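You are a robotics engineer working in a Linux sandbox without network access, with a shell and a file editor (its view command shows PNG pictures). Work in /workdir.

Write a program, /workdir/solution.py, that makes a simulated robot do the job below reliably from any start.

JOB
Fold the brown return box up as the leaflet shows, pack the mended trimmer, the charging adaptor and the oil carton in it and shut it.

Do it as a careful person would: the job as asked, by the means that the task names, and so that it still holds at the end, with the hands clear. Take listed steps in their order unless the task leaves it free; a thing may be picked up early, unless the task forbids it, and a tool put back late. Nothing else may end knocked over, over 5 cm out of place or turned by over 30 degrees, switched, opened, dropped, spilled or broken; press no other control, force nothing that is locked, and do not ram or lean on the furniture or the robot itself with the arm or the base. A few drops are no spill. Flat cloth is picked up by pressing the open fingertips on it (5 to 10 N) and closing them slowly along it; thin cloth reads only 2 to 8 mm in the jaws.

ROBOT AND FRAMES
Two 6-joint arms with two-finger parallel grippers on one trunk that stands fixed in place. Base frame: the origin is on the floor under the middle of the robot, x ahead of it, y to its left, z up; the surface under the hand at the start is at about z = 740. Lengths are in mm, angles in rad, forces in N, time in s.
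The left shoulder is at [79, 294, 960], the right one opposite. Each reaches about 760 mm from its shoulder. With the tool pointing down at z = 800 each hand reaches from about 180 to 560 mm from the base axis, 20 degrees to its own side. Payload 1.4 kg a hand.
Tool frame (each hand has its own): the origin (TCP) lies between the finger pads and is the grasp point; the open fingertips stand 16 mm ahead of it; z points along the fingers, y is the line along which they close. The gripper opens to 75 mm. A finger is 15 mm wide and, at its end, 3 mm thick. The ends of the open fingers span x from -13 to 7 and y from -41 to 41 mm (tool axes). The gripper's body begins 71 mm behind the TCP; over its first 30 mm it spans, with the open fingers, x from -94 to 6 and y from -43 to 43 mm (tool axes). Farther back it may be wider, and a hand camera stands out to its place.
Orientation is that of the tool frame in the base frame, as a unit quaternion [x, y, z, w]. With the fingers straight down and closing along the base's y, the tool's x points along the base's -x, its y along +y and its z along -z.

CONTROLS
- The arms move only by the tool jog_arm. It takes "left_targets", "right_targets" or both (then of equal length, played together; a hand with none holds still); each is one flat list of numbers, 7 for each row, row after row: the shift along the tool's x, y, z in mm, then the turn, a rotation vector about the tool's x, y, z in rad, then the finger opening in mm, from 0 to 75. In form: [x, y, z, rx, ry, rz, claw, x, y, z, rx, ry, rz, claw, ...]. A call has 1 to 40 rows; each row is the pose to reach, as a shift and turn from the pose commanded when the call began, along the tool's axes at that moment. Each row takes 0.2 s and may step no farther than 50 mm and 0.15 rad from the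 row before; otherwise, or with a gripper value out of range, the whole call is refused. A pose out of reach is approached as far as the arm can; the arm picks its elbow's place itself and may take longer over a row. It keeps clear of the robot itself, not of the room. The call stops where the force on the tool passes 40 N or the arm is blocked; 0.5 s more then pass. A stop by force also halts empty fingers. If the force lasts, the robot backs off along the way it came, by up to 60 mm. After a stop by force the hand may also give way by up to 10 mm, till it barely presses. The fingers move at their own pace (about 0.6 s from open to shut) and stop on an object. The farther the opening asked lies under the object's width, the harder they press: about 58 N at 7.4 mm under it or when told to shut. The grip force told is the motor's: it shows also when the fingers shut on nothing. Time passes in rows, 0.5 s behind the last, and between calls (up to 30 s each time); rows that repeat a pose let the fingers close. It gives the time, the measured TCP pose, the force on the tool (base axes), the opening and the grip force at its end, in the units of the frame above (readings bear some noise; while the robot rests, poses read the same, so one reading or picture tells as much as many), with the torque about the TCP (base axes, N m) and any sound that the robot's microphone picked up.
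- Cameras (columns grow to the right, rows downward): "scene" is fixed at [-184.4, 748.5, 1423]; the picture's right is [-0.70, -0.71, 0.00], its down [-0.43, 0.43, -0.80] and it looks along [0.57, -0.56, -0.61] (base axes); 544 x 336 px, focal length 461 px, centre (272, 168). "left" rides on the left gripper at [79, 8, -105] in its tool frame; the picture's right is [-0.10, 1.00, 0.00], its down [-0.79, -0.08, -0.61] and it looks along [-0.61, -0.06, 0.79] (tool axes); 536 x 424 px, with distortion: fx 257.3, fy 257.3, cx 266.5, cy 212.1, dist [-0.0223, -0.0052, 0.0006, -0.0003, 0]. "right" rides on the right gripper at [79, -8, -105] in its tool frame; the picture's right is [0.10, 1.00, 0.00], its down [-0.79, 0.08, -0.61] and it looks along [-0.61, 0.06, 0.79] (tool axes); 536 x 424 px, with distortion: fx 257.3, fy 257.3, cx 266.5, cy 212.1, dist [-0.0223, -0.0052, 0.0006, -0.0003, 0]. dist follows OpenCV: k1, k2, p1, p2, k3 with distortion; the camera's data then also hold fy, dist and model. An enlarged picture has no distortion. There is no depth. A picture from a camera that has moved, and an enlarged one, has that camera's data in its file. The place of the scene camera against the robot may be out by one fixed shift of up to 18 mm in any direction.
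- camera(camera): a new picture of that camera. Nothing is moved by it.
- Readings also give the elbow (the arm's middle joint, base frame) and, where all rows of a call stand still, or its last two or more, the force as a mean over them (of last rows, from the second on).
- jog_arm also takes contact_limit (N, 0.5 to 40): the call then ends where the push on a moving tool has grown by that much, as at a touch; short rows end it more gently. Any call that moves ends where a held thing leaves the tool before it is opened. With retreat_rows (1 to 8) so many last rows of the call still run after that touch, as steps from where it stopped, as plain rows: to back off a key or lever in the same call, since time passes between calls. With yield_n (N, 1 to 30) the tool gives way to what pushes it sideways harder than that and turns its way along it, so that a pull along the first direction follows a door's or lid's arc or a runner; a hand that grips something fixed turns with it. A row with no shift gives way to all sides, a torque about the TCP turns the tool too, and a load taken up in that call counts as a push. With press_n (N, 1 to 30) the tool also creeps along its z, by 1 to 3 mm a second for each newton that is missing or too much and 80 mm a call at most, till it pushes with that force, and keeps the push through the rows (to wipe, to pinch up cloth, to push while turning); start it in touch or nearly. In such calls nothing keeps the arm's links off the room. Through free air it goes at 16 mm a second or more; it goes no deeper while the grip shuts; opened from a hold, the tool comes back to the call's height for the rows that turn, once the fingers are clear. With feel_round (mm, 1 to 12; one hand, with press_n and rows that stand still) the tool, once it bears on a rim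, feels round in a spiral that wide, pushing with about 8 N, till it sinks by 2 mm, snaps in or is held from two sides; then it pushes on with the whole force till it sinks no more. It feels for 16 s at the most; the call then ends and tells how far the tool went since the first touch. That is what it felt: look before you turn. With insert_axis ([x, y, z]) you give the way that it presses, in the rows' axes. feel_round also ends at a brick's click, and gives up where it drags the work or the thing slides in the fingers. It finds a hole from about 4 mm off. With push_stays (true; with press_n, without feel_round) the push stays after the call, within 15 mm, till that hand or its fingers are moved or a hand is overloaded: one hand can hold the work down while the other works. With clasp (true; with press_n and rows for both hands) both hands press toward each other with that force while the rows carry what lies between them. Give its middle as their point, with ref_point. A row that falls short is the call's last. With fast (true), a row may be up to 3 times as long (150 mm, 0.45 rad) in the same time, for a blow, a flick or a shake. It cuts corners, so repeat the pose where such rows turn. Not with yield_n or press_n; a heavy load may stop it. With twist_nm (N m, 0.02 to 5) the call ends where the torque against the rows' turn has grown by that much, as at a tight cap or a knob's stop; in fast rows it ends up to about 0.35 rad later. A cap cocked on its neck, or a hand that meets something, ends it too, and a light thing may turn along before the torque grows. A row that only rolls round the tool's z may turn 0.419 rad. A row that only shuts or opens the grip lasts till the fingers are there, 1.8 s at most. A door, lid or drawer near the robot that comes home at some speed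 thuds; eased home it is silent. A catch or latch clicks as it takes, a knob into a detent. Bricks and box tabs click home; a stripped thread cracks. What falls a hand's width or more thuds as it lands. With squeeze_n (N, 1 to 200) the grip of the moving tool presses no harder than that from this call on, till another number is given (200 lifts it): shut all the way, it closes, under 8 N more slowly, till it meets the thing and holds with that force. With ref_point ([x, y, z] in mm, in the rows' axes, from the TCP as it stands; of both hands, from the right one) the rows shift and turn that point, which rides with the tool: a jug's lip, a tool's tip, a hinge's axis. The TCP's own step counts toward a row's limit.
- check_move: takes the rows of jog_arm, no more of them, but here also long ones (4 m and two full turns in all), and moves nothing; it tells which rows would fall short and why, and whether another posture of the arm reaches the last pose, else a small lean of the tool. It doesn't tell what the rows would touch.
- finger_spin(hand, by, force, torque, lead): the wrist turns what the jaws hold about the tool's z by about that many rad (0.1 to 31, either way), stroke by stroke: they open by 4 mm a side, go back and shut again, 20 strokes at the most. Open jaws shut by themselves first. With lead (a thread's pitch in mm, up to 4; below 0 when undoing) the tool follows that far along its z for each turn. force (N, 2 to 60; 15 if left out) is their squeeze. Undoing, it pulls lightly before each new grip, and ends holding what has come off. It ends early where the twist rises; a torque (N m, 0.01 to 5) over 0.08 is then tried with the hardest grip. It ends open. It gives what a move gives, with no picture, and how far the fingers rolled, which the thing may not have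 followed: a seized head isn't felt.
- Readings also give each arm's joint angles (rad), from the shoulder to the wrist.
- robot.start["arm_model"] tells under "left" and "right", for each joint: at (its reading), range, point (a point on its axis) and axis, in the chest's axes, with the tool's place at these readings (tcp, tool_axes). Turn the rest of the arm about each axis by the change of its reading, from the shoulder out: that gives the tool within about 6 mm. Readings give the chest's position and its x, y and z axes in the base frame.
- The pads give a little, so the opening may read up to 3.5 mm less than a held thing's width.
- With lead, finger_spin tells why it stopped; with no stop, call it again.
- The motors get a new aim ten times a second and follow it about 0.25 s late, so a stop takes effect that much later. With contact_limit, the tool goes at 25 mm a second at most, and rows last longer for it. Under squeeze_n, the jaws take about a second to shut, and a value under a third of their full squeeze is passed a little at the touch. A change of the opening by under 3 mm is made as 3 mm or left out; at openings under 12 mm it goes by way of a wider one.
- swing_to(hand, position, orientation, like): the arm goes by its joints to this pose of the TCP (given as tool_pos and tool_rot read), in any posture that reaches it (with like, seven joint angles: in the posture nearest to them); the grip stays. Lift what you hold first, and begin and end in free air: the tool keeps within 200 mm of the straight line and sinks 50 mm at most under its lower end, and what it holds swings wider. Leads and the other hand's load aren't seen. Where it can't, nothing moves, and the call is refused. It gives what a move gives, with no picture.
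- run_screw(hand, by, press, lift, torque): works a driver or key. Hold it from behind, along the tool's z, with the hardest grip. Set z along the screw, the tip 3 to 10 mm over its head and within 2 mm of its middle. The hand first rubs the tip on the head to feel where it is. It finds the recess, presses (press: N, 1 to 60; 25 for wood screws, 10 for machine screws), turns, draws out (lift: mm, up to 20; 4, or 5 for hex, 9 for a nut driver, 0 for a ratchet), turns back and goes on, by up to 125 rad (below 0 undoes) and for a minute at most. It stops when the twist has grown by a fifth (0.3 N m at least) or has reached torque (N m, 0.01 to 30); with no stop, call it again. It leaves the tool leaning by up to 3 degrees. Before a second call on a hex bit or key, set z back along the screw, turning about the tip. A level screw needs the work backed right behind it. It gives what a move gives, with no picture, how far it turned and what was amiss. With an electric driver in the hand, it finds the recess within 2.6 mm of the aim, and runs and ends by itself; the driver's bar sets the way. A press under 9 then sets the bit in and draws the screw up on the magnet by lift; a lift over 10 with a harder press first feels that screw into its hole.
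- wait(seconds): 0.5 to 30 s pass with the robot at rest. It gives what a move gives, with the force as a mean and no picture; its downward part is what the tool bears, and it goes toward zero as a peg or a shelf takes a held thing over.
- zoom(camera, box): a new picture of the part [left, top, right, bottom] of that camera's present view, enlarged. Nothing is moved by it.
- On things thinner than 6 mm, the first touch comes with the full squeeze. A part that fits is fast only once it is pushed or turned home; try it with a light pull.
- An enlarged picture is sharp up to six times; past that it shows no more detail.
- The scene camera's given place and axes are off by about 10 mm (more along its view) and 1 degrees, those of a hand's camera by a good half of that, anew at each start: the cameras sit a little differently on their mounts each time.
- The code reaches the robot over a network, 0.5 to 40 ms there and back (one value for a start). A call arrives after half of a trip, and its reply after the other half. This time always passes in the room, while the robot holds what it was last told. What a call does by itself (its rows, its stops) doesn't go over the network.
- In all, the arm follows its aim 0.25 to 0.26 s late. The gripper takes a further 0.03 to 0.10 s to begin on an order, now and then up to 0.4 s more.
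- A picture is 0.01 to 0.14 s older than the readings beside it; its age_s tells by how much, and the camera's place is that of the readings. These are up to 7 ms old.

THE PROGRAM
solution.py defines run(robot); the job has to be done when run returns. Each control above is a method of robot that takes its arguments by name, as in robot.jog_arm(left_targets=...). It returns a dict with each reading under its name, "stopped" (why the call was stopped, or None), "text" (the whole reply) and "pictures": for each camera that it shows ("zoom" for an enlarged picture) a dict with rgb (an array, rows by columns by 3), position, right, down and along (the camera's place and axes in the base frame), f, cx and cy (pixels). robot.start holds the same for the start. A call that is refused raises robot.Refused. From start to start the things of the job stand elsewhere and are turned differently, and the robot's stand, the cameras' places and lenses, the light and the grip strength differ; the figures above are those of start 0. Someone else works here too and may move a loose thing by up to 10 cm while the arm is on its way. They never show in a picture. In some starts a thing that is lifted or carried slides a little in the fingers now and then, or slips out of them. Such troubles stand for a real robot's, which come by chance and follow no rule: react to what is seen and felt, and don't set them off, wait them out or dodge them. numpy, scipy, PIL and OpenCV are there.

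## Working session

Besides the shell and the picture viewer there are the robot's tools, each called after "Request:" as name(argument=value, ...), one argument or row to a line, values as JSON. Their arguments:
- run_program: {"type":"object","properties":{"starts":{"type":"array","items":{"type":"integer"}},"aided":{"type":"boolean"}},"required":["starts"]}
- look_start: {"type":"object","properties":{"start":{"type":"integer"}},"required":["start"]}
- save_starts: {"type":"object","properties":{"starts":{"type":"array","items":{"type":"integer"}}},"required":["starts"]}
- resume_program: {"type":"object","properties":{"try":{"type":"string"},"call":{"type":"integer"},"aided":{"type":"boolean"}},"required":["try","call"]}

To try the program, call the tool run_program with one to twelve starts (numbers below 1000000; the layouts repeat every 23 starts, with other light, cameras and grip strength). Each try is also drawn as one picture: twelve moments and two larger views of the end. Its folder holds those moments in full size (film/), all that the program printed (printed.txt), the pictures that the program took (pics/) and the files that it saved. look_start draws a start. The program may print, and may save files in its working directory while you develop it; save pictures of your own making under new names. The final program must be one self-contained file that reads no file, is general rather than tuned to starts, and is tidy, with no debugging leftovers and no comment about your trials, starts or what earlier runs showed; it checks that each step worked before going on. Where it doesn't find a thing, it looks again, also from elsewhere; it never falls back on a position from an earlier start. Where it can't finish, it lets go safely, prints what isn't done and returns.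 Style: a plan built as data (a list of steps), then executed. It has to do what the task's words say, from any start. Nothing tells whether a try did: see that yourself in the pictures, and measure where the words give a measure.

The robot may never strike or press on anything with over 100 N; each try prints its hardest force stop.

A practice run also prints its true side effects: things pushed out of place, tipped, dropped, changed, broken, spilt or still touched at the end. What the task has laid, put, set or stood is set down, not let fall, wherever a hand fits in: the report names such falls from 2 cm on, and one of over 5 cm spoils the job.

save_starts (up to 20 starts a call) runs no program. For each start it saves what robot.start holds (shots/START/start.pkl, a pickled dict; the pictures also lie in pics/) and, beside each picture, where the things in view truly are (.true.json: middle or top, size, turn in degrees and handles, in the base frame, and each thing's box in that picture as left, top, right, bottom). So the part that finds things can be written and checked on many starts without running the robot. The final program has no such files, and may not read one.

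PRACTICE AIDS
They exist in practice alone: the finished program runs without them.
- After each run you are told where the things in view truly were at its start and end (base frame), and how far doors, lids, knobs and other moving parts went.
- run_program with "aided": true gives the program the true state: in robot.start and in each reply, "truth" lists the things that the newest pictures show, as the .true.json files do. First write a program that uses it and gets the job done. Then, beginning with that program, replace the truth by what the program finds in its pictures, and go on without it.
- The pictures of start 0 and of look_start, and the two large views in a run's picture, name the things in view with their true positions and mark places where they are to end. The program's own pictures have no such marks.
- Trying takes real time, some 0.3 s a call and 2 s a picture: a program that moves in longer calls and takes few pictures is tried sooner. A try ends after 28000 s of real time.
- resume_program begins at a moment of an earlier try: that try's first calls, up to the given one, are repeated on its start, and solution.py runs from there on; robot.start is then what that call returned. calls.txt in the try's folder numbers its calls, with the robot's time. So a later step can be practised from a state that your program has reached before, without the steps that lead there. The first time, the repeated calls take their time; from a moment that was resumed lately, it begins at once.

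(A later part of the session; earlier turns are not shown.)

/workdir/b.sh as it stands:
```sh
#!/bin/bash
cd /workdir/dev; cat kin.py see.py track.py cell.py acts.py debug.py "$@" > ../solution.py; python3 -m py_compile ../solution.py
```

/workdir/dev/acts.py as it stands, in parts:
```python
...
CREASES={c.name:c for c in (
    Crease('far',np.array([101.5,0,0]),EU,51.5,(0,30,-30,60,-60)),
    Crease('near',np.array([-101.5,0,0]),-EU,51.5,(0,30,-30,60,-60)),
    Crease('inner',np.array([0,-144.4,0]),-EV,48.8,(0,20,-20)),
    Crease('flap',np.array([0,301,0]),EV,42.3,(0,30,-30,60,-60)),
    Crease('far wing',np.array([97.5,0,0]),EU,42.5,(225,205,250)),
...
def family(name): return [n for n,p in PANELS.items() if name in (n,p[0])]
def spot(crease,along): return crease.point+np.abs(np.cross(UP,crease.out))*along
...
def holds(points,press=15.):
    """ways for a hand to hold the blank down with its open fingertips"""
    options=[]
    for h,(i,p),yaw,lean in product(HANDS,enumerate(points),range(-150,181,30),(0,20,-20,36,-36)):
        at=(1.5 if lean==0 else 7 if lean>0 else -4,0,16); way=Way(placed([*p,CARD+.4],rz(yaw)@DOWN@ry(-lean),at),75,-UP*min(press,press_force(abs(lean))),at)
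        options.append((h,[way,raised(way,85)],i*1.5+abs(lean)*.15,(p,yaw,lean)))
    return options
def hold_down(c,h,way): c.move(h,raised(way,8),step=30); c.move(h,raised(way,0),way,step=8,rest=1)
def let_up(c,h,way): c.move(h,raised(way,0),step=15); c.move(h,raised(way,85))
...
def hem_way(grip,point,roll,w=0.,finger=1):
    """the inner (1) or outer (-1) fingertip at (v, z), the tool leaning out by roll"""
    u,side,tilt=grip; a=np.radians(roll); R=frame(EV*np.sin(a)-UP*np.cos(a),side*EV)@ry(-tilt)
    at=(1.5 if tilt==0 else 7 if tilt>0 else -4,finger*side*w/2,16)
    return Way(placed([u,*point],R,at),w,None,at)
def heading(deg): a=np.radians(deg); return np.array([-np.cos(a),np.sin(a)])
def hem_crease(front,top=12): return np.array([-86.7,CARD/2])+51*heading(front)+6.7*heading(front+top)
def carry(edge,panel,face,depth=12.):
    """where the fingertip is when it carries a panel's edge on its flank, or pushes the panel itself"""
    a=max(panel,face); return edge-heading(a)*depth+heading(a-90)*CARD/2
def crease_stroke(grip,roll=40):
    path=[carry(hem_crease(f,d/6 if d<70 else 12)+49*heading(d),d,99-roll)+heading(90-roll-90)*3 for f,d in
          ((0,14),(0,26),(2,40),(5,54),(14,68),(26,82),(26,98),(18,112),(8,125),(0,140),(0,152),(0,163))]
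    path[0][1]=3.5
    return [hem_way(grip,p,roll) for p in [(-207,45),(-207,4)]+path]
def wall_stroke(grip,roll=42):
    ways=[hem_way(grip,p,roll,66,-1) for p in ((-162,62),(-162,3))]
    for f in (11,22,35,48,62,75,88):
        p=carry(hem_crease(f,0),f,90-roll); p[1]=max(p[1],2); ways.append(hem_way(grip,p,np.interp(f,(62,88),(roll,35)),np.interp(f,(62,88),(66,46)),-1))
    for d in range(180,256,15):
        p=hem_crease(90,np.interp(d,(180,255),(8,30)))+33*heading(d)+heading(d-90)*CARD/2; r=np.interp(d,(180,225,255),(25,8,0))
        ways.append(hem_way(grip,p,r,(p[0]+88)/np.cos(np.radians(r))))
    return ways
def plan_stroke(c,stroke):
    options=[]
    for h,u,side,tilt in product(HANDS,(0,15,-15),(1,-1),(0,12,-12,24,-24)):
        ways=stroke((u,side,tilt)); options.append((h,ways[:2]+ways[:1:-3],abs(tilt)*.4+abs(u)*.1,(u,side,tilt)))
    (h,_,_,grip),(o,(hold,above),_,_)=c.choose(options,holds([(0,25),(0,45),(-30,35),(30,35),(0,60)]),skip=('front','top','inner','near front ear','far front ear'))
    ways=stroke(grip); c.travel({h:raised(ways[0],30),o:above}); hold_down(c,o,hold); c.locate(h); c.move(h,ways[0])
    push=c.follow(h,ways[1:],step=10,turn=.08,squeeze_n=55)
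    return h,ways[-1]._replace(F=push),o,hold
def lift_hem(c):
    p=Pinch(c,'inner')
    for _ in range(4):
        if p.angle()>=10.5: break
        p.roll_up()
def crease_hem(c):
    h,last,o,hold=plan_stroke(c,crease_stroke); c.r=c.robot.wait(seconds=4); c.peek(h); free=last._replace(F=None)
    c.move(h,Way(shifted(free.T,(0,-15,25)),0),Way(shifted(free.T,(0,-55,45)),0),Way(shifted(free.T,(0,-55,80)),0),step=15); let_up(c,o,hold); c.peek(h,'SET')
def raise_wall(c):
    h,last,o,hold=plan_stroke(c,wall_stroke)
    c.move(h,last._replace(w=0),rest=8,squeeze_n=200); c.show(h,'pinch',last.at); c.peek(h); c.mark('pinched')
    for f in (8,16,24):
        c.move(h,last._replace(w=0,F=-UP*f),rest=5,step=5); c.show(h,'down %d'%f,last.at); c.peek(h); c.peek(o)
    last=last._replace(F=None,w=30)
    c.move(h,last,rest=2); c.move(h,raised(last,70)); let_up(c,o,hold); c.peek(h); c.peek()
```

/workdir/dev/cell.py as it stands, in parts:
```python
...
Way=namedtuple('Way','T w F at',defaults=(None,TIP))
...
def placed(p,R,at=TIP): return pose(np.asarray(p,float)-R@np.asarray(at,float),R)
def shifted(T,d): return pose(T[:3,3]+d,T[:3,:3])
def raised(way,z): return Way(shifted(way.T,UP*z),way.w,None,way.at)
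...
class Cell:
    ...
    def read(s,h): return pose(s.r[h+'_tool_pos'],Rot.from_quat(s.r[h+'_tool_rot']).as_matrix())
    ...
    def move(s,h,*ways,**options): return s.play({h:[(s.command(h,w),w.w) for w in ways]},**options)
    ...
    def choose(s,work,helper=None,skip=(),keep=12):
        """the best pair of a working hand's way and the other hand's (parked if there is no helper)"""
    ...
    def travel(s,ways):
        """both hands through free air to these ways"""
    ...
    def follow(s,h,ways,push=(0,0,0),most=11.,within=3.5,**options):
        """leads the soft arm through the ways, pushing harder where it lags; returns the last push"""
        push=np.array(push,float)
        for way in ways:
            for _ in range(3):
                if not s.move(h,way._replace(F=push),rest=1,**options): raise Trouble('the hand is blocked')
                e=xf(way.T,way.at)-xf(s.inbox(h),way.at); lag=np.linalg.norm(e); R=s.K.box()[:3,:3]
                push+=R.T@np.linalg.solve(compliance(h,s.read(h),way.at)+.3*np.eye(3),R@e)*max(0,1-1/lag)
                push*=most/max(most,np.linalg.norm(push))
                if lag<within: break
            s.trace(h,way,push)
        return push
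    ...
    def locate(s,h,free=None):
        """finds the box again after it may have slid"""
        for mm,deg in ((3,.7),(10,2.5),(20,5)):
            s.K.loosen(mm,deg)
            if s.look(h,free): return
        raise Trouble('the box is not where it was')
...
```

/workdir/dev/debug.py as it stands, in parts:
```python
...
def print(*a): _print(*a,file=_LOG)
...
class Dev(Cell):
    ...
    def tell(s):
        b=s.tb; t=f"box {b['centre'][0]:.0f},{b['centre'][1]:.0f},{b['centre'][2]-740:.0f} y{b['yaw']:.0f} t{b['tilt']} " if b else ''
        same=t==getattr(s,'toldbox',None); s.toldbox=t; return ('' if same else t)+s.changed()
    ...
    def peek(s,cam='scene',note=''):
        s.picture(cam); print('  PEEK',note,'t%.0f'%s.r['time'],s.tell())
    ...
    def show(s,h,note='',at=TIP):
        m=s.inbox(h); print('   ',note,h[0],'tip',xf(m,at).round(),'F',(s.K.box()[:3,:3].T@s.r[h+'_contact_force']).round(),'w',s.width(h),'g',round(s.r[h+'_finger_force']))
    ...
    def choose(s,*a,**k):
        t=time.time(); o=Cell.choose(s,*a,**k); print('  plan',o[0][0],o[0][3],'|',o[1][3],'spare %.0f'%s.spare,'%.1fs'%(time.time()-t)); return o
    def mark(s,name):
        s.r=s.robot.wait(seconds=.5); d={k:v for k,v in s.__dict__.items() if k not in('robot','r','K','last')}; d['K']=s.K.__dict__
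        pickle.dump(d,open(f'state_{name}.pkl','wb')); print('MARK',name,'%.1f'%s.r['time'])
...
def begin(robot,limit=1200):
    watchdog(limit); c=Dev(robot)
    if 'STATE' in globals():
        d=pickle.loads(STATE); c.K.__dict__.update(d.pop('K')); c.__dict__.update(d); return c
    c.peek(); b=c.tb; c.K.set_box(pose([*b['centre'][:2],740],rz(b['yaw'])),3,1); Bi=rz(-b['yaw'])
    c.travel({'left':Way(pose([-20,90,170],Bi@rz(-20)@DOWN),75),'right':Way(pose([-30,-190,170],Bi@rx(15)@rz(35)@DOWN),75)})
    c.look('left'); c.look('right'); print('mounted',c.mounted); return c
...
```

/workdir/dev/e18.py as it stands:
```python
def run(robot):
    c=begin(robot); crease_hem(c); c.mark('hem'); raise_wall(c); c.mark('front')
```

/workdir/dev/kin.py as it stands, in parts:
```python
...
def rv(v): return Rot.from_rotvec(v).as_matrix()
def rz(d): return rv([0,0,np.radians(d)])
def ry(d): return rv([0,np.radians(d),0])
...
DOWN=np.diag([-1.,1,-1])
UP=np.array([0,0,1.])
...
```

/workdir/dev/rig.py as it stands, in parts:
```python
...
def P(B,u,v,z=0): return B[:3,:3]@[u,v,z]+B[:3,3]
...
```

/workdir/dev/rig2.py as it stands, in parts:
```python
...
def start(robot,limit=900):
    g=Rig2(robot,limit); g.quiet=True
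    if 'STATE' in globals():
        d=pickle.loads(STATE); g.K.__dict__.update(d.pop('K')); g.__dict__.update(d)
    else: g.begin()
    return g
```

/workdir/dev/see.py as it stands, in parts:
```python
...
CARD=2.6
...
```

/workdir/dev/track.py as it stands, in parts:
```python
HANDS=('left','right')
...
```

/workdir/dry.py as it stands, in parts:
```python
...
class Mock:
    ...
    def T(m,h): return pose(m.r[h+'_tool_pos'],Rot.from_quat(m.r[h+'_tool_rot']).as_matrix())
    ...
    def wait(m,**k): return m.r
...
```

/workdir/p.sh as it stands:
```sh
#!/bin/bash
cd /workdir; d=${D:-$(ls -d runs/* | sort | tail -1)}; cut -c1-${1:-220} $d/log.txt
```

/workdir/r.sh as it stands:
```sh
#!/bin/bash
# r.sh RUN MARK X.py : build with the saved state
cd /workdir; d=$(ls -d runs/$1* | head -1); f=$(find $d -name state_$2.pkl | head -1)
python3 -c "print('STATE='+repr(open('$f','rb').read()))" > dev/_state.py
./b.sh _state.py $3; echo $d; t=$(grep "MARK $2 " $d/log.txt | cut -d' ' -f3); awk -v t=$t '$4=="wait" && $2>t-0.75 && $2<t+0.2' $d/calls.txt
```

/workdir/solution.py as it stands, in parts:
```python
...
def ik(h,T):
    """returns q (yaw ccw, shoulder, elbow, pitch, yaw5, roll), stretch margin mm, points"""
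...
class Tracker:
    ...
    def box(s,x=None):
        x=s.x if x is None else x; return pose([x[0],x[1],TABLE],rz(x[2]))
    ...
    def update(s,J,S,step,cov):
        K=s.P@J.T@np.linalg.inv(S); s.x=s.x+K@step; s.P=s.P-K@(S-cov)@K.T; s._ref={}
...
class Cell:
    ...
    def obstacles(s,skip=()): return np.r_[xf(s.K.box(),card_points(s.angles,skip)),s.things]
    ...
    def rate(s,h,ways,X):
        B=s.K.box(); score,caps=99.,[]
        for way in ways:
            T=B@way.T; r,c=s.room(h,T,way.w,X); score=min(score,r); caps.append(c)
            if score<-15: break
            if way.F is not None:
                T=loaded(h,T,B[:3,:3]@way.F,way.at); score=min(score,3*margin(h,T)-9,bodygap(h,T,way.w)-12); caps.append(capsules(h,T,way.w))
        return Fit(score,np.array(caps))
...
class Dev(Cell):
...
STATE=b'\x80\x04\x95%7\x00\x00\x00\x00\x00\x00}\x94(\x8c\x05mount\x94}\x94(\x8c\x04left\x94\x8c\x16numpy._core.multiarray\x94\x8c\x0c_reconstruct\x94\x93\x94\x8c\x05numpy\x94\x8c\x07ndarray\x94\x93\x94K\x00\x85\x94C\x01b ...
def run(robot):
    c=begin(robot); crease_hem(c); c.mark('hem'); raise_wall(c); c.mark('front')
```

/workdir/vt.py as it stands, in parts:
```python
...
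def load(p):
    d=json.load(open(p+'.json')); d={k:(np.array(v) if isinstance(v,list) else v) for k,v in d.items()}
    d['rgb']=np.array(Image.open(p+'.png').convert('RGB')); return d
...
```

```bash
cd /workdir; ./p.sh 150
```

```text
  plan right (0, 1, 0) | ((0, 45), -90, 0) spare 24 1.2s
   > [   0. -207.    4.] lag [-2.  0. -3.] push [-0.  1. -1.] w 0 box 400,120,1 y-1 t0 
   > [   0. -189.    4.] lag [ 2. -0. -0.] push [ 0.  1. -1.] w 0 
   > [   0. -186.   10.] lag [2. 2. 4.] push [0. 1. 2.] w 0 
   > [   0. -179.   23.] lag [1. 3. 1.] push [1. 4. 0.] w 0 inner=22 top=4 front=4
   > [   0. -170.   34.] lag [-0.  3.  1.] push [1. 4. 0.] w 0 box 401,123,1 y-1 t0 inner=29 top=9
   > [   0. -160.   48.] lag [-0. -1. -0.] push [1. 4. 0.] w 0 inner=35 top=13 front=13
   > [   0. -147.   62.] lag [-1. -0. -0.] push [1. 4. 0.] w 0 front=26
   > [   0. -136.   63.] lag [-3. -2. -1.] push [ 0.  3. -1.] w 0 inner=28 top=9 front=39
   > [   0. -131.   53.] lag [0. 2. 3.] push [-0.  4. -0.] w 0 inner=23 top=6
   > [   0. -126.   40.] lag [-0.  2. -1.] push [-0.  4. -1.] w 0 box 401,124,1 y-1 t0 inner=20 front=41
   > [   0. -119.   26.] lag [-2. -1. -2.] push [-0.  6. -3.] w 0 box 402,129,1 y-1 t0 inner=24 front=38
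   > [   0. -114.   19.] lag [-4. -1. -3.] push [-1.  8. -6.] w 0 box 403,137,1 y-1 t0 top=8 inner=28 front=32
   > [   0. -112.   13.] lag [ 4. -4.  5.] push [-0.  1.  0.] w 0 box 403,139,1 y-1 t0 front=34 inner=26
  PEEK  t609 
  PEEK SET t614 inner=17 top=1 front=20
MARK hem 614.8
  plan right (0, 1, 0) | ((0, 45), 60, 0) spare 10 1.6s
  look r BAD 53 164 est [397.4 119.   -1.1] | 
   > [   0. -162.    3.] lag [-2. -1. -3.] push [-0.  1. -3.] w 66 top=-3 inner=10 front=0
   > [   0. -136.    3.] lag [-1.  3. -0.] push [-0.  2. -3.] w 66 inner=12
   > [   0. -133.   13.] lag [3. 0. 3.] push [-0.  1.  1.] w 66 front=6
   > [   0. -127.   25.] lag [ 1. -1.  1.] push [-0.  0.  1.] w 66 
   > [   0. -118.   34.] lag [ 1. -2. -0.] push [-0. -0.  1.] w 66 
   > [   0. -109.   41.] lag [ 0. -1. -1.] push [-0. -0.  1.] w 66 
   > [   0. -100.   45.] lag [-0. -1. -0.] push [-0.  0. -0.] w 56 
   > [  0. -90.  47.] lag [-0.  1.  0.] push [-0.  0. -0.] w 46 
   > [  0. -53.  60.] lag [ 0.  0. -0.] push [-0.  0. -0.] w 39 
   > [  0. -53.  52.] lag [ 1.  0. -1.] push [-0.  0. -1.] w 36 
   > [  0. -56.  43.] lag [-0. -1. -1.] push [-0.  0. -1.] w 33 
   > [  0. -60.  36.] lag [ 0. -0. -0.] push [-0.  0. -1.] w 28 
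   > [  0. -66.  30.] lag [ 0. -1.  0.] push [-0.  0. -1.] w 22 
   > [  0. -74.  27.] lag [ 0. -2. -1.] push [-0.  0. -1.] w 14 
    pinch r tip [ -1. -74.  24.] F [-1. -0. -1.] w 0.0 g 40
  PEEK  t650 
MARK pinched 651.3
    down 8 r tip [ -5. -84.   3.] F [ 0. -1.  0.] w 0.0 g 41
  PEEK  t654 
  PEEK  t654 
    down 16 r tip [ -5. -85.   1.] F [0. 2. 9.] w 0.0 g 40
  PEEK  t657 front=3
  PEEK  t657 
    down 24 r tip [ -5. -86.  -1.] F [ 1.  2. 16.] w 0.0 g 40
  PEEK  t660 front=0 top=-1
  PEEK  t660 
  PEEK  t665 front=7
  PEEK  t665 
MARK front 666.0
```

```bash
cd /workdir; python3 - <<'E'
s=open('dev/acts.py').read()
a=s.index('def carry('); b=s.index('def wall_stroke')
s=s[:a]+'''def carry(edge,panel,face,depth=12.):
    """where the fingertip is when it carries a panel's edge on its flank, or pushes the panel itself"""
    a=max(panel,face); return edge-heading(a)*depth+heading(a-90)*CARD/2
WEDGE=np.array([(x,k*np.interp(d,(0,28,42),(3,7.5,13.2)),16-d) for d in range(0,31) for x in (7,-4-.75*d) for k in (1,-1)])
def sweep_ways(crease,along,R,start,peak):
    """the shut fingers carry the panel's edge up by friction, then push its face over"""
    plane=np.array([crease.out,UP]); P=WEDGE@R.T@plane.T; low=(P[:4,1]+.05*P[:4,0]).argmin(); P=P-P[low]
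    def along_panel(d): return np.array([np.cos(np.radians(d)),np.sin(np.radians(d))])
    def hinge(d): return np.array([0,CARD/2]) if crease.name!='inner' else hem_crease(np.interp(d,(14,40,85,115,145),(0,5,6,22,0)),np.interp(d,(14,55),(0,12)))*[-1,1]-[144.4,0]
    def corner(d): return hinge(d)+crease.reach*along_panel(d)+CARD/2*along_panel(d-90)
    depth=min(corner(start)[1],13.); P=P[P[:,1]<depth+1.4]; ways=[]
    def way(p,F=None): return Way(placed(spot(crease,along)+p@plane,R,WEDGE[low]),0.,None if F is None else F@plane,WEDGE[low])
    def place(d):
        n=along_panel(d-90); p=corner(d)-[P[:,0].min(),depth]
        return p if depth<4 or ((p+P-hinge(d))@n).min()>CARD/2-.3 else corner(d)-depth*along_panel(d)-P[(P@n).argmin()]
    clear=np.array([max(corner(start)[0]-(WEDGE@R.T@crease.out-WEDGE[low]@R.T@crease.out)[:56].min(),place(start)[0])+7,place(start)[1]])
    ways=[way(clear+[0,max(60,corner(start)[1]+25)-clear[1]]),way(clear+[0,7]),way(clear,np.array([0,-2.*(depth<4)]))]
    for d in np.linspace(start,peak,int((peak-start)/13)+2):
        squeeze=5 if depth<4 else np.interp(d,(40,80),(3,0))
        ways.append(way(place(d),-along_panel(d)*squeeze+along_panel(d+90)*np.interp(d-start,(0,15,120),(-1.5*(depth<4),1,3))))
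    return ways
def sweep(c,name,peaks,spots):
    crease=CREASES[name]; options=[]; axis=np.cross(UP,crease.out); facing=np.degrees(np.arctan2(*crease.out[1::-1]))
    for h,along,yaw,lean,tilt in product(HANDS,crease.spots[:3],(90,-90,0,45,-45),(0,10,-10,18),(0,14,-14,28,-28)):
        R=rv(axis*np.radians(lean))@rv(crease.out*np.radians(tilt))@rz(facing+yaw)@DOWN; tip=WEDGE[:4]@R.T
        if c.angles.get(name,0)<8 and tip[(tip@crease.out+.05*tip[:,2]).argmin(),2]-tip[:,2].min()>1.2: continue
        ways=sweep_ways(crease,along,R,15,peaks[-1])
        options.append((h,[ways[i] for i in (3,-1,len(ways)//2+1,0)],abs(tilt)*.15+abs(lean-8)*.2+(yaw%90)*.05+crease.spots.index(along),(along,R,yaw,lean,tilt)))
    (h,ways,_,(along,R,*_)),(o,(hold,above),_,_)=c.choose(options,holds(spots),skip=family(name))
    c.travel({h:raised(ways[-1],20)._replace(w=75),o:above}); hold_down(c,o,hold); c.locate(h)
    for peak in peaks:
        ways=sweep_ways(crease,along,R,c.angles.get(name,0.),peak); c.move(h,ways[0],rest=2,squeeze_n=55)
        push=c.follow(h,ways[1:2],within=1.5); push=c.follow(h,ways[2:],push,step=10); c.r=c.robot.wait(seconds=4); c.peek(h)
        free=ways[-1]._replace(F=None); back=[Way(shifted(free.T,crease.out*out+UP*up),0) for out,up in ((15,25),(45,50))] if peak>90 else []
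        c.move(h,*back,raised(ways[0],20),step=15,rest=1); c.locate(h); print('  SET',name,c.tell())
    let_up(c,o,hold)
'''+s[b:]
a=s.index('def crease_hem'); b=s.index('def raise_wall')
s=s[:a]+'''def crease_hem(c): sweep(c,'inner',[163],[(0,25),(0,45),(-30,35),(30,35),(0,60)])
'''+s[b:]
open('dev/acts.py','w').write(s)
s=open('dev/cell.py').read()
s=s.replace("way._replace(F=push),rest=1","way._replace(F=push+(0 if way.F is None else way.F)),rest=1")
open('dev/cell.py','w').write(s)
s=open('dev/debug.py').read()
s=s.replace("print('  plan',o[0][0],o[0][3],","print('  plan',o[0][0],[x for x in o[0][3] if np.ndim(x)<2],")
open('dev/debug.py','w').write(s)
E
./r.sh 037 lifted e18.py; timeout 300 python3 dry.py 13 400 120 -1 | cut -c1-70 | head -22
```

```text
runs/037_start13
351 566.0 s wait
  plan right [0, 45, 10, 0] | ((0, 25), 0, 20) spare 24 1.3s
   > [   0. -211.    3.] lag [ 0.  0. -0.] push [0. 0. 0.] w 0 box 400
   > [   0. -211.   -4.] lag [ 0.  0. -0.] push [0. 0. 0.] w 0 
   > [   0. -191.   -4.] lag [ 0. -1. -0.] push [-0. -3.  1.] w 0 
   > [   0. -200.   13.] lag [-0. -2. -1.] push [-0. -3.  1.] w 0 
   > [   0. -194.   24.] lag [ 0. -0.  0.] push [-0. -3.  1.] w 0 
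   > [   0. -187.   33.] lag [1. 3. 1.] push [-0. -3.  1.] w 0 
   > [   0. -178.   39.] lag [ 0.  2. -0.] push [-0. -2.  1.] w 0 
   > [   0. -168.   43.] lag [-1.  1. -1.] push [-0. -2.  0.] w 0 
   > [   0. -158.   47.] lag [-0. -1. -1.] push [-0. -2.  0.] w 0 
   > [   0. -148.   51.] lag [ 0. -0.  0.] push [-0. -2.  0.] w 0 
   > [   0. -138.   55.] lag [1. 1. 2.] push [ 0. -2.  1.] w 0 
   > [   0. -134.   45.] lag [0. 0. 1.] push [ 0. -2.  1.] w 0 
   > [   0. -130.   31.] lag [0. 1. 1.] push [ 0. -2.  2.] w 0 
   > [   0. -125.   19.] lag [0. 1. 1.] push [ 0. -2.  2.] w 0 
   > [   0. -122.   12.] lag [0. 1. 1.] push [ 0. -1.  3.] w 0 
  SET inner 
MARK hem 0.0
  plan right [0, 1, 0] | ((0, 45), 60, 0) spare 10 1.0s
   > [   0. -162.    3.] lag [ 0.  0. -0.] push [0. 0. 0.] w 46 
   > [   0. -136.    3.] lag [ 0.  0. -0.] push [0. 0. 0.] w 46 
   > [   0. -133.   13.] lag [ 0.  0. -0.] push [0. 0. 0.] w 46 
```

```bash
cd /workdir; python3 - <<'E'
s=open('dev/acts.py').read()
s=s.replace('''        return p if depth<4 or ((p+P-hinge(d))@n).min()>CARD/2-.3 else corner(d)-depth*along_panel(d)-P[(P@n).argmin()]''',
'''        return p if depth<4 or d<60 or ((p+P[:4]-hinge(d))@n).min()>CARD/2 else corner(d)-depth*along_panel(d)-P[(P@n).argmin()]''')
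s=s.replace("abs(lean-8)*.2+(yaw%90)*.05","abs(lean-8)*.2+(yaw%90)*.1")
open('dev/acts.py','w').write(s)
E
./r.sh 037 lifted e18.py; timeout 300 python3 dry.py 13 400 120 -1 | cut -c1-70 | head -16
```

```text
runs/037_start13
351 566.0 s wait
  plan right [0, 90, 10, 0] | ((0, 25), 60, 20) spare 21 1.7s
   > [   0. -205.    7.] lag [-0.  0. -0.] push [0. 0. 0.] w 0 box 400
   > [   0. -205.    0.] lag [-0.  0. -0.] push [0. 0. 0.] w 0 
   > [   0. -198.    0.] lag [ 0. -1. -1.] push [-0. -3.  1.] w 0 
   > [   0. -194.   13.] lag [-0. -2. -1.] push [-0. -3.  1.] w 0 
   > [   0. -188.   24.] lag [ 0. -1.  0.] push [-0. -3.  1.] w 0 
   > [   0. -181.   33.] lag [1. 3. 1.] push [-0. -3.  1.] w 0 
   > [   0. -172.   39.] lag [ 0.  3. -0.] push [ 0. -2.  1.] w 0 
   > [   0. -162.   43.] lag [-0.  1. -1.] push [-0. -2.  0.] w 0 
   > [   0. -152.   47.] lag [-0. -1. -1.] push [-0. -2.  0.] w 0 
   > [   0. -142.   52.] lag [-0. -1.  0.] push [-0. -2.  0.] w 0 
   > [   0. -132.   56.] lag [ 0. -0.  2.] push [ 0. -2.  1.] w 0 
   > [   0. -128.   46.] lag [0. 0. 1.] push [ 0. -2.  1.] w 0 
   > [   0. -124.   32.] lag [0. 1. 1.] push [ 0. -2.  2.] w 0 
   > [   0. -119.   21.] lag [0. 1. 1.] push [ 0. -2.  2.] w 0 
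   > [   0. -116.   13.] lag [0. 1. 1.] push [ 0. -1.  3.] w 0 
```

Request:
resume_program(
  try="037_start13",
  call=351,
  aided=true,
)

```text
start 13: the program ran to its end; ended at 688 s after 137 calls; force stops 0; side effects: none; picture: runs/039_start13/film.png
truly, at the start (base frame, mm): brown return box middle [415.0, 76.0, 741.0], turned -4.0 degrees; mended trimmer middle [373.0, -177.0, 752.0], turned -173.0 degrees; brown return box inside top [415.0, 77.0, 743.0], turned -4.0 degrees; charging adaptor middle [474.0, -297.0, 752.0], turned 2.0 degrees; oil carton middle [589.0, -210.0, 752.0], turned 174.0 degrees; brown return box left side middle [288.0, 85.0, 741.0], turned to 0.0 degrees (shut 90.0, open 0.0); brown return box left back ear middle [296.0, 196.0, 741.0], turned to 0.0 degrees (shut 90.0, open 0.0); brown return box left front ear middle [280.0, -28.0, 741.0], turned to -0.0 degrees (shut 90.0, open 0.0); brown return box back wall middle [423.0, 188.0, 741.0], turned to -0.0 degrees (shut 90.0, open 0.0); brown return box front wall middle [407.0, -36.0, 741.0], turned to -0.0 degrees (shut 90.0, open 0.0); brown return box wall top middle [405.0, -65.0, 741.0], turned to -0.0 degrees (shut 90.0, open 0.0); brown return box inner wall middle [403.0, -93.0, 741.0], turned to -0.0 degrees (shut 90.0, open 0.0); brown return box right side middle [542.0, 67.0, 741.0], turned to 0.0 degrees (shut 90.0, open 0.0); brown return box left lid wing middle [314.0, 306.0, 741.0], turned to 0.0 degrees (shut 90.0, open 0.0); brown return box lid middle [430.0, 294.0, 741.0], turned to 0.0 degrees (shut 90.0, open 0.0); brown return box right back ear middle [549.0, 178.0, 741.0], turned to 0.0 degrees (shut 90.0, open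 0.0)
truly, at the end (base frame, mm): brown return box middle [401.0, 127.0, 741.0], turned -2.0 degrees; mended trimmer middle [373.0, -177.0, 752.0], turned -173.0 degrees; brown return box inside top [401.0, 129.0, 743.0], turned -2.0 degrees; charging adaptor middle [474.0, -297.0, 752.0], turned 2.0 degrees; oil carton middle [589.0, -210.0, 752.0], turned 174.0 degrees; brown return box inner wall middle [398.0, 25.0, 801.0], turned to 92.1 degrees (shut 90.0, open 0.0); brown return box wall top middle [397.0, 7.0, 784.0], turned to 1.5 degrees (shut 90.0, open 0.0); brown return box front wall middle [398.0, 24.0, 762.0], turned to 51.3 degrees (shut 90.0, open 0.0); brown return box left front ear middle [321.0, 44.0, 772.0], turned to 85.0 degrees (shut 90.0, open 0.0); brown return box left back ear middle [326.0, 216.0, 772.0], turned to 84.5 degrees (shut 90.0, open 0.0); brown return box right back ear middle [482.0, 211.0, 771.0], turned to 83.8 degrees (shut 90.0, open 0.0); brown return box back wall middle [405.0, 239.0, 742.0], turned to 0.0 degrees (shut 90.0, open 0.0); brown return box left side middle [295.0, 131.0, 767.0], turned to 80.0 degrees (shut 90.0, open 0.0); brown return box right side middle [507.0, 123.0, 767.0], turned to 80.7 degrees (shut 90.0, open 0.0); brown return box lid middle [409.0, 346.0, 742.0], turned to -0.0 degrees (shut 90.0, open 0.0); brown return box left lid wing middle [292.0, 354.0, 742.0], turned to 0.5 degrees (shut 90.0, open 0.0)
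truly, parts that move: brown return box left side turns from 90 (shut) to 0 (open) degrees: 0 at the start, 0 to 80.7 on the way, 80 at the end; brown return box left back ear turns from 90 (shut) to 0 (open) degrees: 0 at the start, 0 to 84.6 on the way, 84.5 at the end; brown return box left front ear turns from 90 (shut) to 0 (open) degrees: -0 at the start, -0 to 94.4 on the way, 85 at the end; brown return box back wall turns from 90 (shut) to 0 (open) degrees: -0 at the start, -0 to 0.1 on the way, 0 at the end; brown return box front wall turns from 90 (shut) to 0 (open) degrees: -0 at the start, -0 to 91.2 on the way, 51.3 at the end; brown return box wall top turns from 90 (shut) to 0 (open) degrees: -0 at the start, -0.2 to 13.4 on the way, 1.5 at the end; brown return box inner wall turns from 90 (shut) to 0 (open) degrees: -0 at the start, -0 to 154.6 on the way, 92.1 at the end; brown return box right side turns from 90 (shut) to 0 (open) degrees: 0 at the start, 0 to 80.7 on the way, 80.7 at the end
```

```bash
cd /workdir; ./p.sh 150
```

```text
  plan right [0, 90, 10, 0] | ((0, 25), 60, 20) spare 21 1.7s
   > [   0. -205.    7.] lag [-0.  1. -0.] push [-0.  0. -1.] w 0 box 400,120,1 y-1 t0 
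   > [   0. -205.    0.] lag [-1.  1. -2.] push [-0.  0. -1.] w 0 
   > [   0. -198.    0.] lag [-0. -3. -0.] push [-0. -0. -1.] w 0 
   > [   0. -194.   13.] lag [-1. -2.  2.] push [-0. -1.  2.] w 0 inner=17 top=2 front=3
   > [   0. -188.   24.] lag [-0. -1. -1.] push [-0. -1.  2.] w 0 inner=22 top=5 front=8
   > [   0. -181.   33.] lag [-1.  3. -0.] push [-1. -1.  3.] w 0 inner=24 top=6 front=10
   > [   0. -172.   39.] lag [-0.  3. -2.] push [-1.  2. -1.] w 0 inner=32 top=11
   > [   0. -162.   43.] lag [-0.  2. -1.] push [-1.  4. -3.] w 0 inner=47 top=13 front=8
   > [   0. -152.   47.] lag [-0. -4.  1.] push [-1.  1. -1.] w 0 inner=72 top=11
   > [   0. -142.   52.] lag [0. 2. 2.] push [-1.  1. -0.] w 0 box 400,121,1 y-1 t0 front=10
   > [   0. -132.   56.] lag [0. 2. 2.] push [-1.  2.  0.] w 0 inner=80 front=15
   > [   0. -128.   46.] lag [ 0.  1. -2.] push [-1.  2. -0.] w 0 inner=94 front=11
   > [   0. -124.   32.] lag [ 0. -2. -2.] push [-1.  2. -1.] w 0 inner=117 front=3
   > [   0. -119.   21.] lag [ 1. -5. -1.] push [-0.  0. -1.] w 0 inner=141 front=-0 top=9
   > [   0. -116.   13.] lag [-1. -3. -0.] push [-0. -1. -1.] w 0 inner=154
  PEEK  t613 
  SET inner inner=91 top=1
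MARK hem 619.8
  plan right [0, 1, 0] | ((0, 45), 60, 0) spare 10 0.9s
   > [   0. -162.    3.] lag [-0. -0. -3.] push [ 0.  0. -1.] w 66 
   > [   0. -136.    3.] lag [1. 4. 1.] push [ 0.  4. -2.] w 66 
   > [   0. -133.   13.] lag [1. 5. 6.] push [-0.  4.  3.] w 66 front=5
   > [   0. -127.   25.] lag [1. 4. 0.] push [-0.  8.  2.] w 67 box 401,124,1 y-2 t0 front=22
   > [   0. -118.   34.] lag [ 1. -4. -9.] push [ 1. 10. -4.] w 66 box 401,126,1 y-2 t0 front=46
   > [   0. -109.   41.] lag [-0. -1. -7.] push [ 1.  8. -7.] w 66 box 401,127,1 y-2 t0 front=55
   > [   0. -100.   45.] lag [-1. -0. -8.] push [ -1.   5. -10.] w 56 front=66
   > [  0. -90.  47.] lag [ -4.  -3. -10.] push [ -0.   5. -10.] w 46 front=81 nfe=87
   > [  0. -53.  60.] lag [ -3.  -9. -14.] push [ -0.   2. -11.] w 38 front=90 ffe=90 nfe=90
   > [  0. -53.  52.] lag [-4. 14. -9.] push [-0.  6. -9.] w 36 inner=103 front=62 ffe=86 nfe=85
   > [  0. -56.  43.] lag [ -3.   8. -16.] push [-0.  6. -9.] w 34 front=68 nfe=89
   > [  0. -60.  36.] lag [ -4. -11. -25.] push [  0.   3. -11.] w 28 inner=92 front=91 ffe=92 nfe=92
   > [  0. -66.  30.] lag [ -4.  -7. -27.] push [  0.   2. -11.] w 22 front=86 ffe=89 nfe=89
   > [  0. -74.  27.] lag [ -4.  -7. -29.] push [  0.   1. -11.] w 14 inner=96
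    pinch r tip [  5. -67.  57.] F [ 2. -0. 20.] w 0.0 g 37
  PEEK  t673 inner=98 front=90
MARK pinched 673.7
    down 8 r tip [  5. -67.  57.] F [-1. -2. 16.] w 0.0 g 37
  PEEK  t676 
  PEEK  t676 
    down 16 r tip [  5. -68.  56.] F [-2. -3. 23.] w 0.0 g 37
  PEEK  t679 inner=100
  PEEK  t679 
    down 24 r tip [  2. -70.  48.] F [ 1.  0. 31.] w 0.0 g 36
  PEEK  t682 
  PEEK  t682 
  PEEK  t687 inner=92 front=51 nfe=85
  PEEK  t687 
MARK front 687.7
```

```bash
cd /workdir; python3 - <<'E'
s=open('dev/acts.py').read()
a=s.index('def wall_stroke'); b=s.index('def lift_hem')
s=s[:a]+'''def wall_stroke(grip,start,roll=42):
    """the outer finger scoops the front wall up, the inner one then rolls the hem down inside it"""
    def tip(f): return np.maximum(carry(hem_crease(f,0),f,90-roll),[-999,2])
    first=tip(start)+heading(-roll)*8 if start>15 else np.array([-160,2.])
    ways=[hem_way(grip,p,roll,75,-1) for p in (first+heading(90-roll*(start>15))*65,np.maximum(first,[-999,2]))]
    for f in np.linspace(start,88,int((88-start)/13)+2):
        ways.append(hem_way(grip,tip(f),np.interp(f,(62,88),(roll,35)),np.interp(f,(62,88),(75,46)),-1))
    for d in range(180,256,15):
        p=hem_crease(90,np.interp(d,(180,255),(8,30)))+33*heading(d)+heading(d-90)*CARD/2; r=np.interp(d,(180,225,255),(25,8,0))
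        ways.append(hem_way(grip,p,r,(p[0]+88)/np.cos(np.radians(r))))
    return ways
def plan_stroke(c,stroke):
    options=[]
    for h,u,side,tilt in product(HANDS,(0,15,-15),(1,-1),(0,12,-12,24,-24)):
        ways=stroke((u,side,tilt),c.angles.get('front',0.)); options.append((h,ways[:2]+ways[:1:-3],abs(tilt)*.4+abs(u)*.1,(u,side,tilt)))
    (h,ways,_,grip),(o,(hold,above),_,_)=c.choose(options,holds([(0,25),(0,45),(-30,35),(30,35),(0,60)]),skip=('front','top','inner','near front ear','far front ear'))
    c.travel({h:raised(ways[0],20),o:above}); hold_down(c,o,hold); c.locate(h); ways=stroke(grip,c.angles.get('front',0.)); c.move(h,ways[0])
    push=c.follow(h,ways[1:],step=10,turn=.08,squeeze_n=55)
    return h,ways[-1]._replace(F=push),o,hold
'''+s[b:]
open('dev/acts.py','w').write(s)
E
cat > dev/e19.py <<'E'
def run(robot):
    c=begin(robot); raise_wall(c); c.mark('front')
E
./r.sh 039 front e19.py; timeout 300 python3 dry.py 13 401 127 -2 | cut -c1-70 | head -16
```

```text
runs/039_start13
488 687.7 s wait
  plan right [0, 1, 0] | ((0, 45), 60, 0) spare 10 1.3s
   > [   0. -122.   31.] lag [ 0.  0. -0.] push [0. 0. 0.] w 46 
   > [   0. -116.   36.] lag [ 0.  0. -0.] push [0. 0. 0.] w 46 
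   > [   0. -108.   42.] lag [ 0.  0. -0.] push [0. 0. 0.] w 46 
   > [  0. -99.  45.] lag [ 0.  0. -0.] push [0. 0. 0.] w 46 
   > [  0. -90.  47.] lag [ 0.  0. -0.] push [0. 0. 0.] w 46 
   > [  0. -53.  60.] lag [ 0.  0. -0.] push [0. 0. 0.] w 46 
   > [  0. -53.  52.] lag [-0.  0. -0.] push [0. 0. 0.] w 46 
   > [  0. -56.  43.] lag [-0.  0. -0.] push [0. 0. 0.] w 46 
   > [  0. -60.  36.] lag [-0.  0. -0.] push [0. 0. 0.] w 46 
   > [  0. -66.  30.] lag [-0.  0. -0.] push [0. 0. 0.] w 46 
   > [  0. -74.  27.] lag [-0. -0. -0.] push [0. 0. 0.] w 46 
MARK pinched 0.0
MARK front 0.0
dry ok 23
```

Request:
resume_program(
  try="039_start13",
  call=488,
  aided=true,
)

```text
start 13: the program ran to its end; ended at 739 s after 57 calls; force stops 1, the hardest at 40 N; side effects: none; picture: runs/040_start13/film.png
truly, at the start (base frame, mm): brown return box middle [415.0, 76.0, 741.0], turned -4.0 degrees; mended trimmer middle [373.0, -177.0, 752.0], turned -173.0 degrees; brown return box inside top [415.0, 77.0, 743.0], turned -4.0 degrees; charging adaptor middle [474.0, -297.0, 752.0], turned 2.0 degrees; oil carton middle [589.0, -210.0, 752.0], turned 174.0 degrees; brown return box left side middle [288.0, 85.0, 741.0], turned to 0.0 degrees (shut 90.0, open 0.0); brown return box left back ear middle [296.0, 196.0, 741.0], turned to 0.0 degrees (shut 90.0, open 0.0); brown return box left front ear middle [280.0, -28.0, 741.0], turned to -0.0 degrees (shut 90.0, open 0.0); brown return box back wall middle [423.0, 188.0, 741.0], turned to -0.0 degrees (shut 90.0, open 0.0); brown return box front wall middle [407.0, -36.0, 741.0], turned to -0.0 degrees (shut 90.0, open 0.0); brown return box wall top middle [405.0, -65.0, 741.0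], turned to -0.0 degrees (shut 90.0, open 0.0); brown return box inner wall middle [403.0, -93.0, 741.0], turned to -0.0 degrees (shut 90.0, open 0.0); brown return box right side middle [542.0, 67.0, 741.0], turned to 0.0 degrees (shut 90.0, open 0.0); brown return box left lid wing middle [314.0, 306.0, 741.0], turned to 0.0 degrees (shut 90.0, open 0.0); brown return box lid middle [430.0, 294.0, 741.0], turned to 0.0 degrees (shut 90.0, open 0.0); brown return box right back ear middle [549.0, 178.0, 741.0], turned to 0.0 degrees (shut 90.0, open 0.0)
truly, at the end (base frame, mm): brown return box middle [403.0, 113.0, 741.0], turned -2.0 degrees; mended trimmer middle [373.0, -177.0, 752.0], turned -173.0 degrees; brown return box inside top [403.0, 114.0, 743.0], turned -2.0 degrees; charging adaptor middle [474.0, -297.0, 752.0], turned 2.0 degrees; oil carton middle [589.0, -210.0, 752.0], turned 174.0 degrees; brown return box inner wall middle [399.0, 18.0, 795.0], turned to 87.7 degrees (shut 90.0, open 0.0); brown return box wall top middle [399.0, -6.0, 785.0], turned to 25.9 degrees (shut 90.0, open 0.0); brown return box front wall middle [399.0, 11.0, 762.0], turned to 52.4 degrees (shut 90.0, open 0.0); brown return box left front ear middle [324.0, 30.0, 770.0], turned to 84.7 degrees (shut 90.0, open 0.0); brown return box left back ear middle [330.0, 202.0, 770.0], turned to 83.0 degrees (shut 90.0, open 0.0); brown return box back wall middle [407.0, 225.0, 742.0], turned to 0.0 degrees (shut 90.0, open 0.0); brown return box right back ear middle [482.0, 196.0, 770.0], turned to 83.5 degrees (shut 90.0, open 0.0); brown return box left side middle [299.0, 117.0, 767.0], turned to 83.5 degrees (shut 90.0, open 0.0); brown return box right side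 middle [507.0, 109.0, 767.0], turned to 83.4 degrees (shut 90.0, open 0.0); brown return box lid middle [411.0, 332.0, 742.0], turned to -0.0 degrees (shut 90.0, open 0.0); brown return box left lid wing middle [295.0, 340.0, 742.0], turned to 0.5 degrees (shut 90.0, open 0.0)
truly, parts that move: brown return box left side turns from 90 (shut) to 0 (open) degrees: 0 at the start, 0 to 87.7 on the way, 83.5 at the end; brown return box left back ear turns from 90 (shut) to 0 (open) degrees: 0 at the start, 0 to 84.6 on the way, 83 at the end; brown return box left front ear turns from 90 (shut) to 0 (open) degrees: -0 at the start, -0 to 94.4 on the way, 84.7 at the end; brown return box back wall turns from 90 (shut) to 0 (open) degrees: -0 at the start, -0 to 0.1 on the way, 0 at the end; brown return box front wall turns from 90 (shut) to 0 (open) degrees: -0 at the start, -0 to 91.2 on the way, 52.4 at the end; brown return box wall top turns from 90 (shut) to 0 (open) degrees: -0 at the start, -0.2 to 55.6 on the way, 25.9 at the end; brown return box inner wall turns from 90 (shut) to 0 (open) degrees: -0 at the start, -0 to 154.6 on the way, 87.7 at the end; brown return box right side turns from 90 (shut) to 0 (open) degrees: 0 at the start, 0 to 87.7 on the way, 83.4 at the end
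```

```bash
cd /workdir; ./p.sh 150
```

```text
  plan right [0, 1, 0] | ((0, 45), 60, 0) spare 10 1.4s
   > [   0. -122.   31.] lag [ 1.  2. -2.] push [ 0.  1. -1.] w 75 ffe=86
   > [   0. -116.   36.] lag [-1. -0. -2.] push [ 0.  1. -1.] w 75 
   > [   0. -108.   42.] lag [-2.  2.  1.] push [-0.  2. -1.] w 75 front=57
   > [  0. -99.  45.] lag [-1.  2.  1.] push [-0.  2. -2.] w 60 front=70
   > [  0. -90.  47.] lag [0. 3. 2.] push [-0.  3. -1.] w 46 front=80 nfe=87
   > [  0. -53.  60.] lag [ 1.  1. -2.] push [-0.  3. -2.] w 39 front=84 ffe=88
   > [  0. -53.  52.] lag [ 1. -2. -2.] push [ 1.  3. -4.] w 36 inner=99 front=90 ffe=90 nfe=90
   > [  0. -56.  43.] lag [ 1. -2. -5.] push [ 1.  4. -8.] w 33 top=4 inner=105
   > [  0. -60.  36.] lag [ 0. -3. -7.] push [  2.   3. -10.] w 30 top=5 inner=112 near=82 far=82
   > [  0. -66.  30.] lag [  0.  -3. -10.] push [  1.   2. -11.] w 23 top=9 inner=121 near=84 far=84
   > [  0. -74.  27.] lag [  0.  -4. -12.] push [  1.   1. -11.] w 17 top=17 inner=127 near=86 far=86
    pinch r tip [  0. -73.  38.] F [-2. -2. 13.] w 11.8 g 41
  PEEK  t725 top=34
MARK pinched 725.6
    down 8 r tip [ -0. -73.  39.] F [-1. -2. 10.] w 10.6 g 34
  PEEK  t728 top=40 inner=125
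  PEEK  t728 
    down 16 r tip [ -0. -75.  36.] F [ 1. -1. 17.] w 8.2 g 54
  PEEK  t731 top=52 near=88 far=88
  PEEK  t731 
    down 24 r tip [ -1. -77.  33.] F [-1. -1. 27.] w 8.0 g 54
  PEEK  t734 top=56 inner=123
  PEEK  t734 
  STOP t735 stopped in row 2 (right hand): the force on the tool passed its limit at 40 N (the readings are from after the stop); the commanded pose i
  PEEK  t738 box 403,113,1 y-2 t0 inner=88 top=26 front=52 nfe=85 nbe=83 near=84 far=83
  PEEK  t738 
MARK front 739.0
```

```bash
cd /workdir; cat >> dev/acts.py <<'E'
def rim_way(grip,point,roll=11.,F=None):
    """one fingertip over the rim at (v, z), the other one lower down outside the wall"""
    u,side=grip; at=(1.5,-side*39,16); R=rz(-9.6*side)@ry(roll*side)@rz(-90)@DOWN
    return Way(placed([u-side*39,*point],R,at),75,F,at)
def rim_stroke(grip,start,top=26):
    def tip(f): return np.array([min(hem_crease(f,top)[0],-86.7-51*np.cos(np.radians(f)))+6.2,hem_crease(f,top)[1]+7.5])
    return [rim_way(grip,p) for p in [tip(start)+(-8,40),tip(start)+(-8,0)]+[tip(f) for f in np.linspace(start,90,4)]]
def press_rim(c):
    options=[]
    for h,u,side in product(HANDS,(0,20,-20),(1,-1)):
        ways=rim_stroke((u,side),c.angles['front']); options.append((h,ways[:2]+[ways[-1],rim_way((u,side),(-80.5,54),-8,-UP*30)],abs(u)*.1,(u,side)))
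    (h,ways,_,grip),(o,(hold,above),_,_)=c.choose(options,holds([(0,25),(0,45),(-30,35),(30,35),(0,60),(0,120)]),skip=('front','top','inner','near front ear','far front ear'))
    c.travel({h:raised(ways[0],20),o:above}); hold_down(c,o,hold); c.locate(h); ways=rim_stroke(grip,c.angles['front']); c.move(h,ways[0])
    push=c.follow(h,ways[1:],step=10,within=2)*(1,1,0)
    for roll,f in ((11,4),(8,10),(-6,12),(-6,18),(-6,24),(-6,30),(-6,35)):
        way=rim_way(grip,(-80.5,58-f*.1),roll,push-UP*f); c.move(h,way,step=5,turn=.06,rest=6); c.show(h,'down %d'%f,way.at); c.peek(h); c.peek(o)
    c.move(h,rim_way(grip,(-80.5,60),-6),step=8); c.move(h,rim_way(grip,(-80.5,120),0)); let_up(c,o,hold); c.peek(h); c.peek()
E
cat > dev/e20.py <<'E'
def run(robot):
    c=begin(robot); c.K.x[1]-=14; press_rim(c); c.mark('rim')
E
./r.sh 040 front e20.py; timeout 300 python3 dry.py 13 403 113 -2 | cut -c1-100 | head -16
```

```text
runs/040_start13
545 739.0 s waitTraceback (most recent call last):
  File "/workdir/dry.py", line 38, in <module>
    N['run'](M); print('dry ok',M.n)
    ~~~~~~~~^^^
  File "<string>", line 812, in run
  File "<string>", line 734, in press_rim
  File "<string>", line 786, in choose
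  File "<string>", line 442, in choose
Trouble: the arms do not reach there
```

```bash
cd /workdir; cat > tmp/dbg.py <<'E'
import pickle,os
os.chdir('/workdir/tmp/dry'); src=open('/workdir/solution.py').read(); exec(src); print=_print
class R: start=pickle.load(open('/workdir/shots/13/start.pkl','rb'))
c=Dev(R); d=pickle.loads(STATE); c.K.__dict__.update(d.pop('K')); c.__dict__.update(d); c.K.x[1]-=14
skip=('front','top','inner','near front ear','far front ear')
for h in HANDS:
  for side in (1,-1):
    ways=rim_stroke((0,side),52)+[rim_way((0,side),(-80.5,54),-8,-UP*30)]
    print(h,side,[round(c.rate(h,[w],c.obstacles(skip)).score) for w in ways],np.degrees(ik(h,c.K.box()@ways[-1].T)[0]))
E
python3 tmp/dbg.py
```

```text
left 1 [-52, -10, 1, 7, 13, 20, 56] [-46.2  42.   85.8  45.6  94.5  55.7]
left -1 [42, 51, 57, 64, 62, 60, 26] [-40.7  58.3  55.8  71.3  84.   42. ]
right 1 [-68, -68, -71, -74, -78, -81, -100] [ 43.5  38.4  92.1  45.   83.4 144.8]
right -1 [-24, -24, -27, -30, -34, -37, -25] [ 37.6  52.8  66.2  68.   94.  119.7]
```

```bash
cd /workdir; python3 - <<'E'
s=open('dev/acts.py').read()
s=s[:s.index('def rim_way')]+'''def rim_way(grip,point,roll=11.,F=None):
    """one fingertip over the rim at (v, z), the other one lower down outside the wall"""
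    u,side,face=grip; at=(1.5,-side*face*39,16); R=rz(-side*(9.6 if face>0 else 12))@ry(roll*side)@rz(-90*face)@DOWN
    return Way(placed([u-side*39,*point],R,at),75,F,at)
def rim_stroke(grip,start,top=26):
    def tip(f): return hem_crease(f,top)+[min(6.2,np.interp(f,(60,90),(6.2,3.3))),7.5]
    return [rim_way(grip,p) for p in [tip(start)+(-8,40),tip(start)+(-8,0)]+[tip(f) for f in np.linspace(start,90,4)]]
def press_rim(c):
    options=[]
    for h,u,side,face in product(HANDS,(0,20,-20),(1,-1),(1,-1)):
        grip=(u,side,face); ways=rim_stroke(grip,c.angles['front']); options.append((h,ways[:2]+[ways[-1],rim_way(grip,(-80.5,54),-6,-UP*30)],abs(u)*.1,grip))
    (h,ways,_,grip),(o,(hold,above),_,_)=c.choose(options,holds([(0,25),(0,45),(-30,35),(30,35),(0,60),(0,120)]),skip=('front','top','inner','near front ear','far front ear'))
    c.travel({h:raised(ways[0],20),o:above}); hold_down(c,o,hold); c.locate(h); ways=rim_stroke(grip,c.angles['front']); c.move(h,ways[0])
    push=c.follow(h,ways[1:],step=10,within=2)*(1,1,0)
    for roll,f in ((5,4),(3,10),(-6,12),(-6,18),(-6,24),(-6,30),(-6,35)):
        way=rim_way(grip,(-80.5,58-f*.1),roll,push-UP*f); c.move(h,way,step=5,turn=.06,rest=6); c.show(h,'down %d'%f,way.at); c.peek(h); c.peek(o)
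    c.move(h,rim_way(grip,(-80.5,62),-6),step=8); c.move(h,rim_way(grip,(-80.5,120),0)); let_up(c,o,hold); c.peek(h); c.peek()
'''
open('dev/acts.py','w').write(s)
E
./r.sh 040 front e20.py; timeout 300 python3 dry.py 13 403 113 -2 | cut -c1-100 | head -16
```

```text
runs/040_start13
545 739.0 s wait
  plan right [-20, -1, -1] | ((0, 120), 90, -20) spare 17 1.7s
   > [  19. -121.   56.] lag [-0. -0.  0.] push [0. 0. 0.] w 75 
   > [  19. -113.   56.] lag [-0. -0.  0.] push [0. 0. 0.] w 75 
   > [  19. -102.   62.] lag [-0. -0.  0.] push [0. 0. 0.] w 75 
   > [ 19. -92.  65.] lag [-0. -0.  0.] push [0. 0. 0.] w 75 
   > [ 19. -80.  66.] lag [-0. -0.  0.] push [0. 0. 0.] w 75 
MARK rim 0.0
dry ok 20
```

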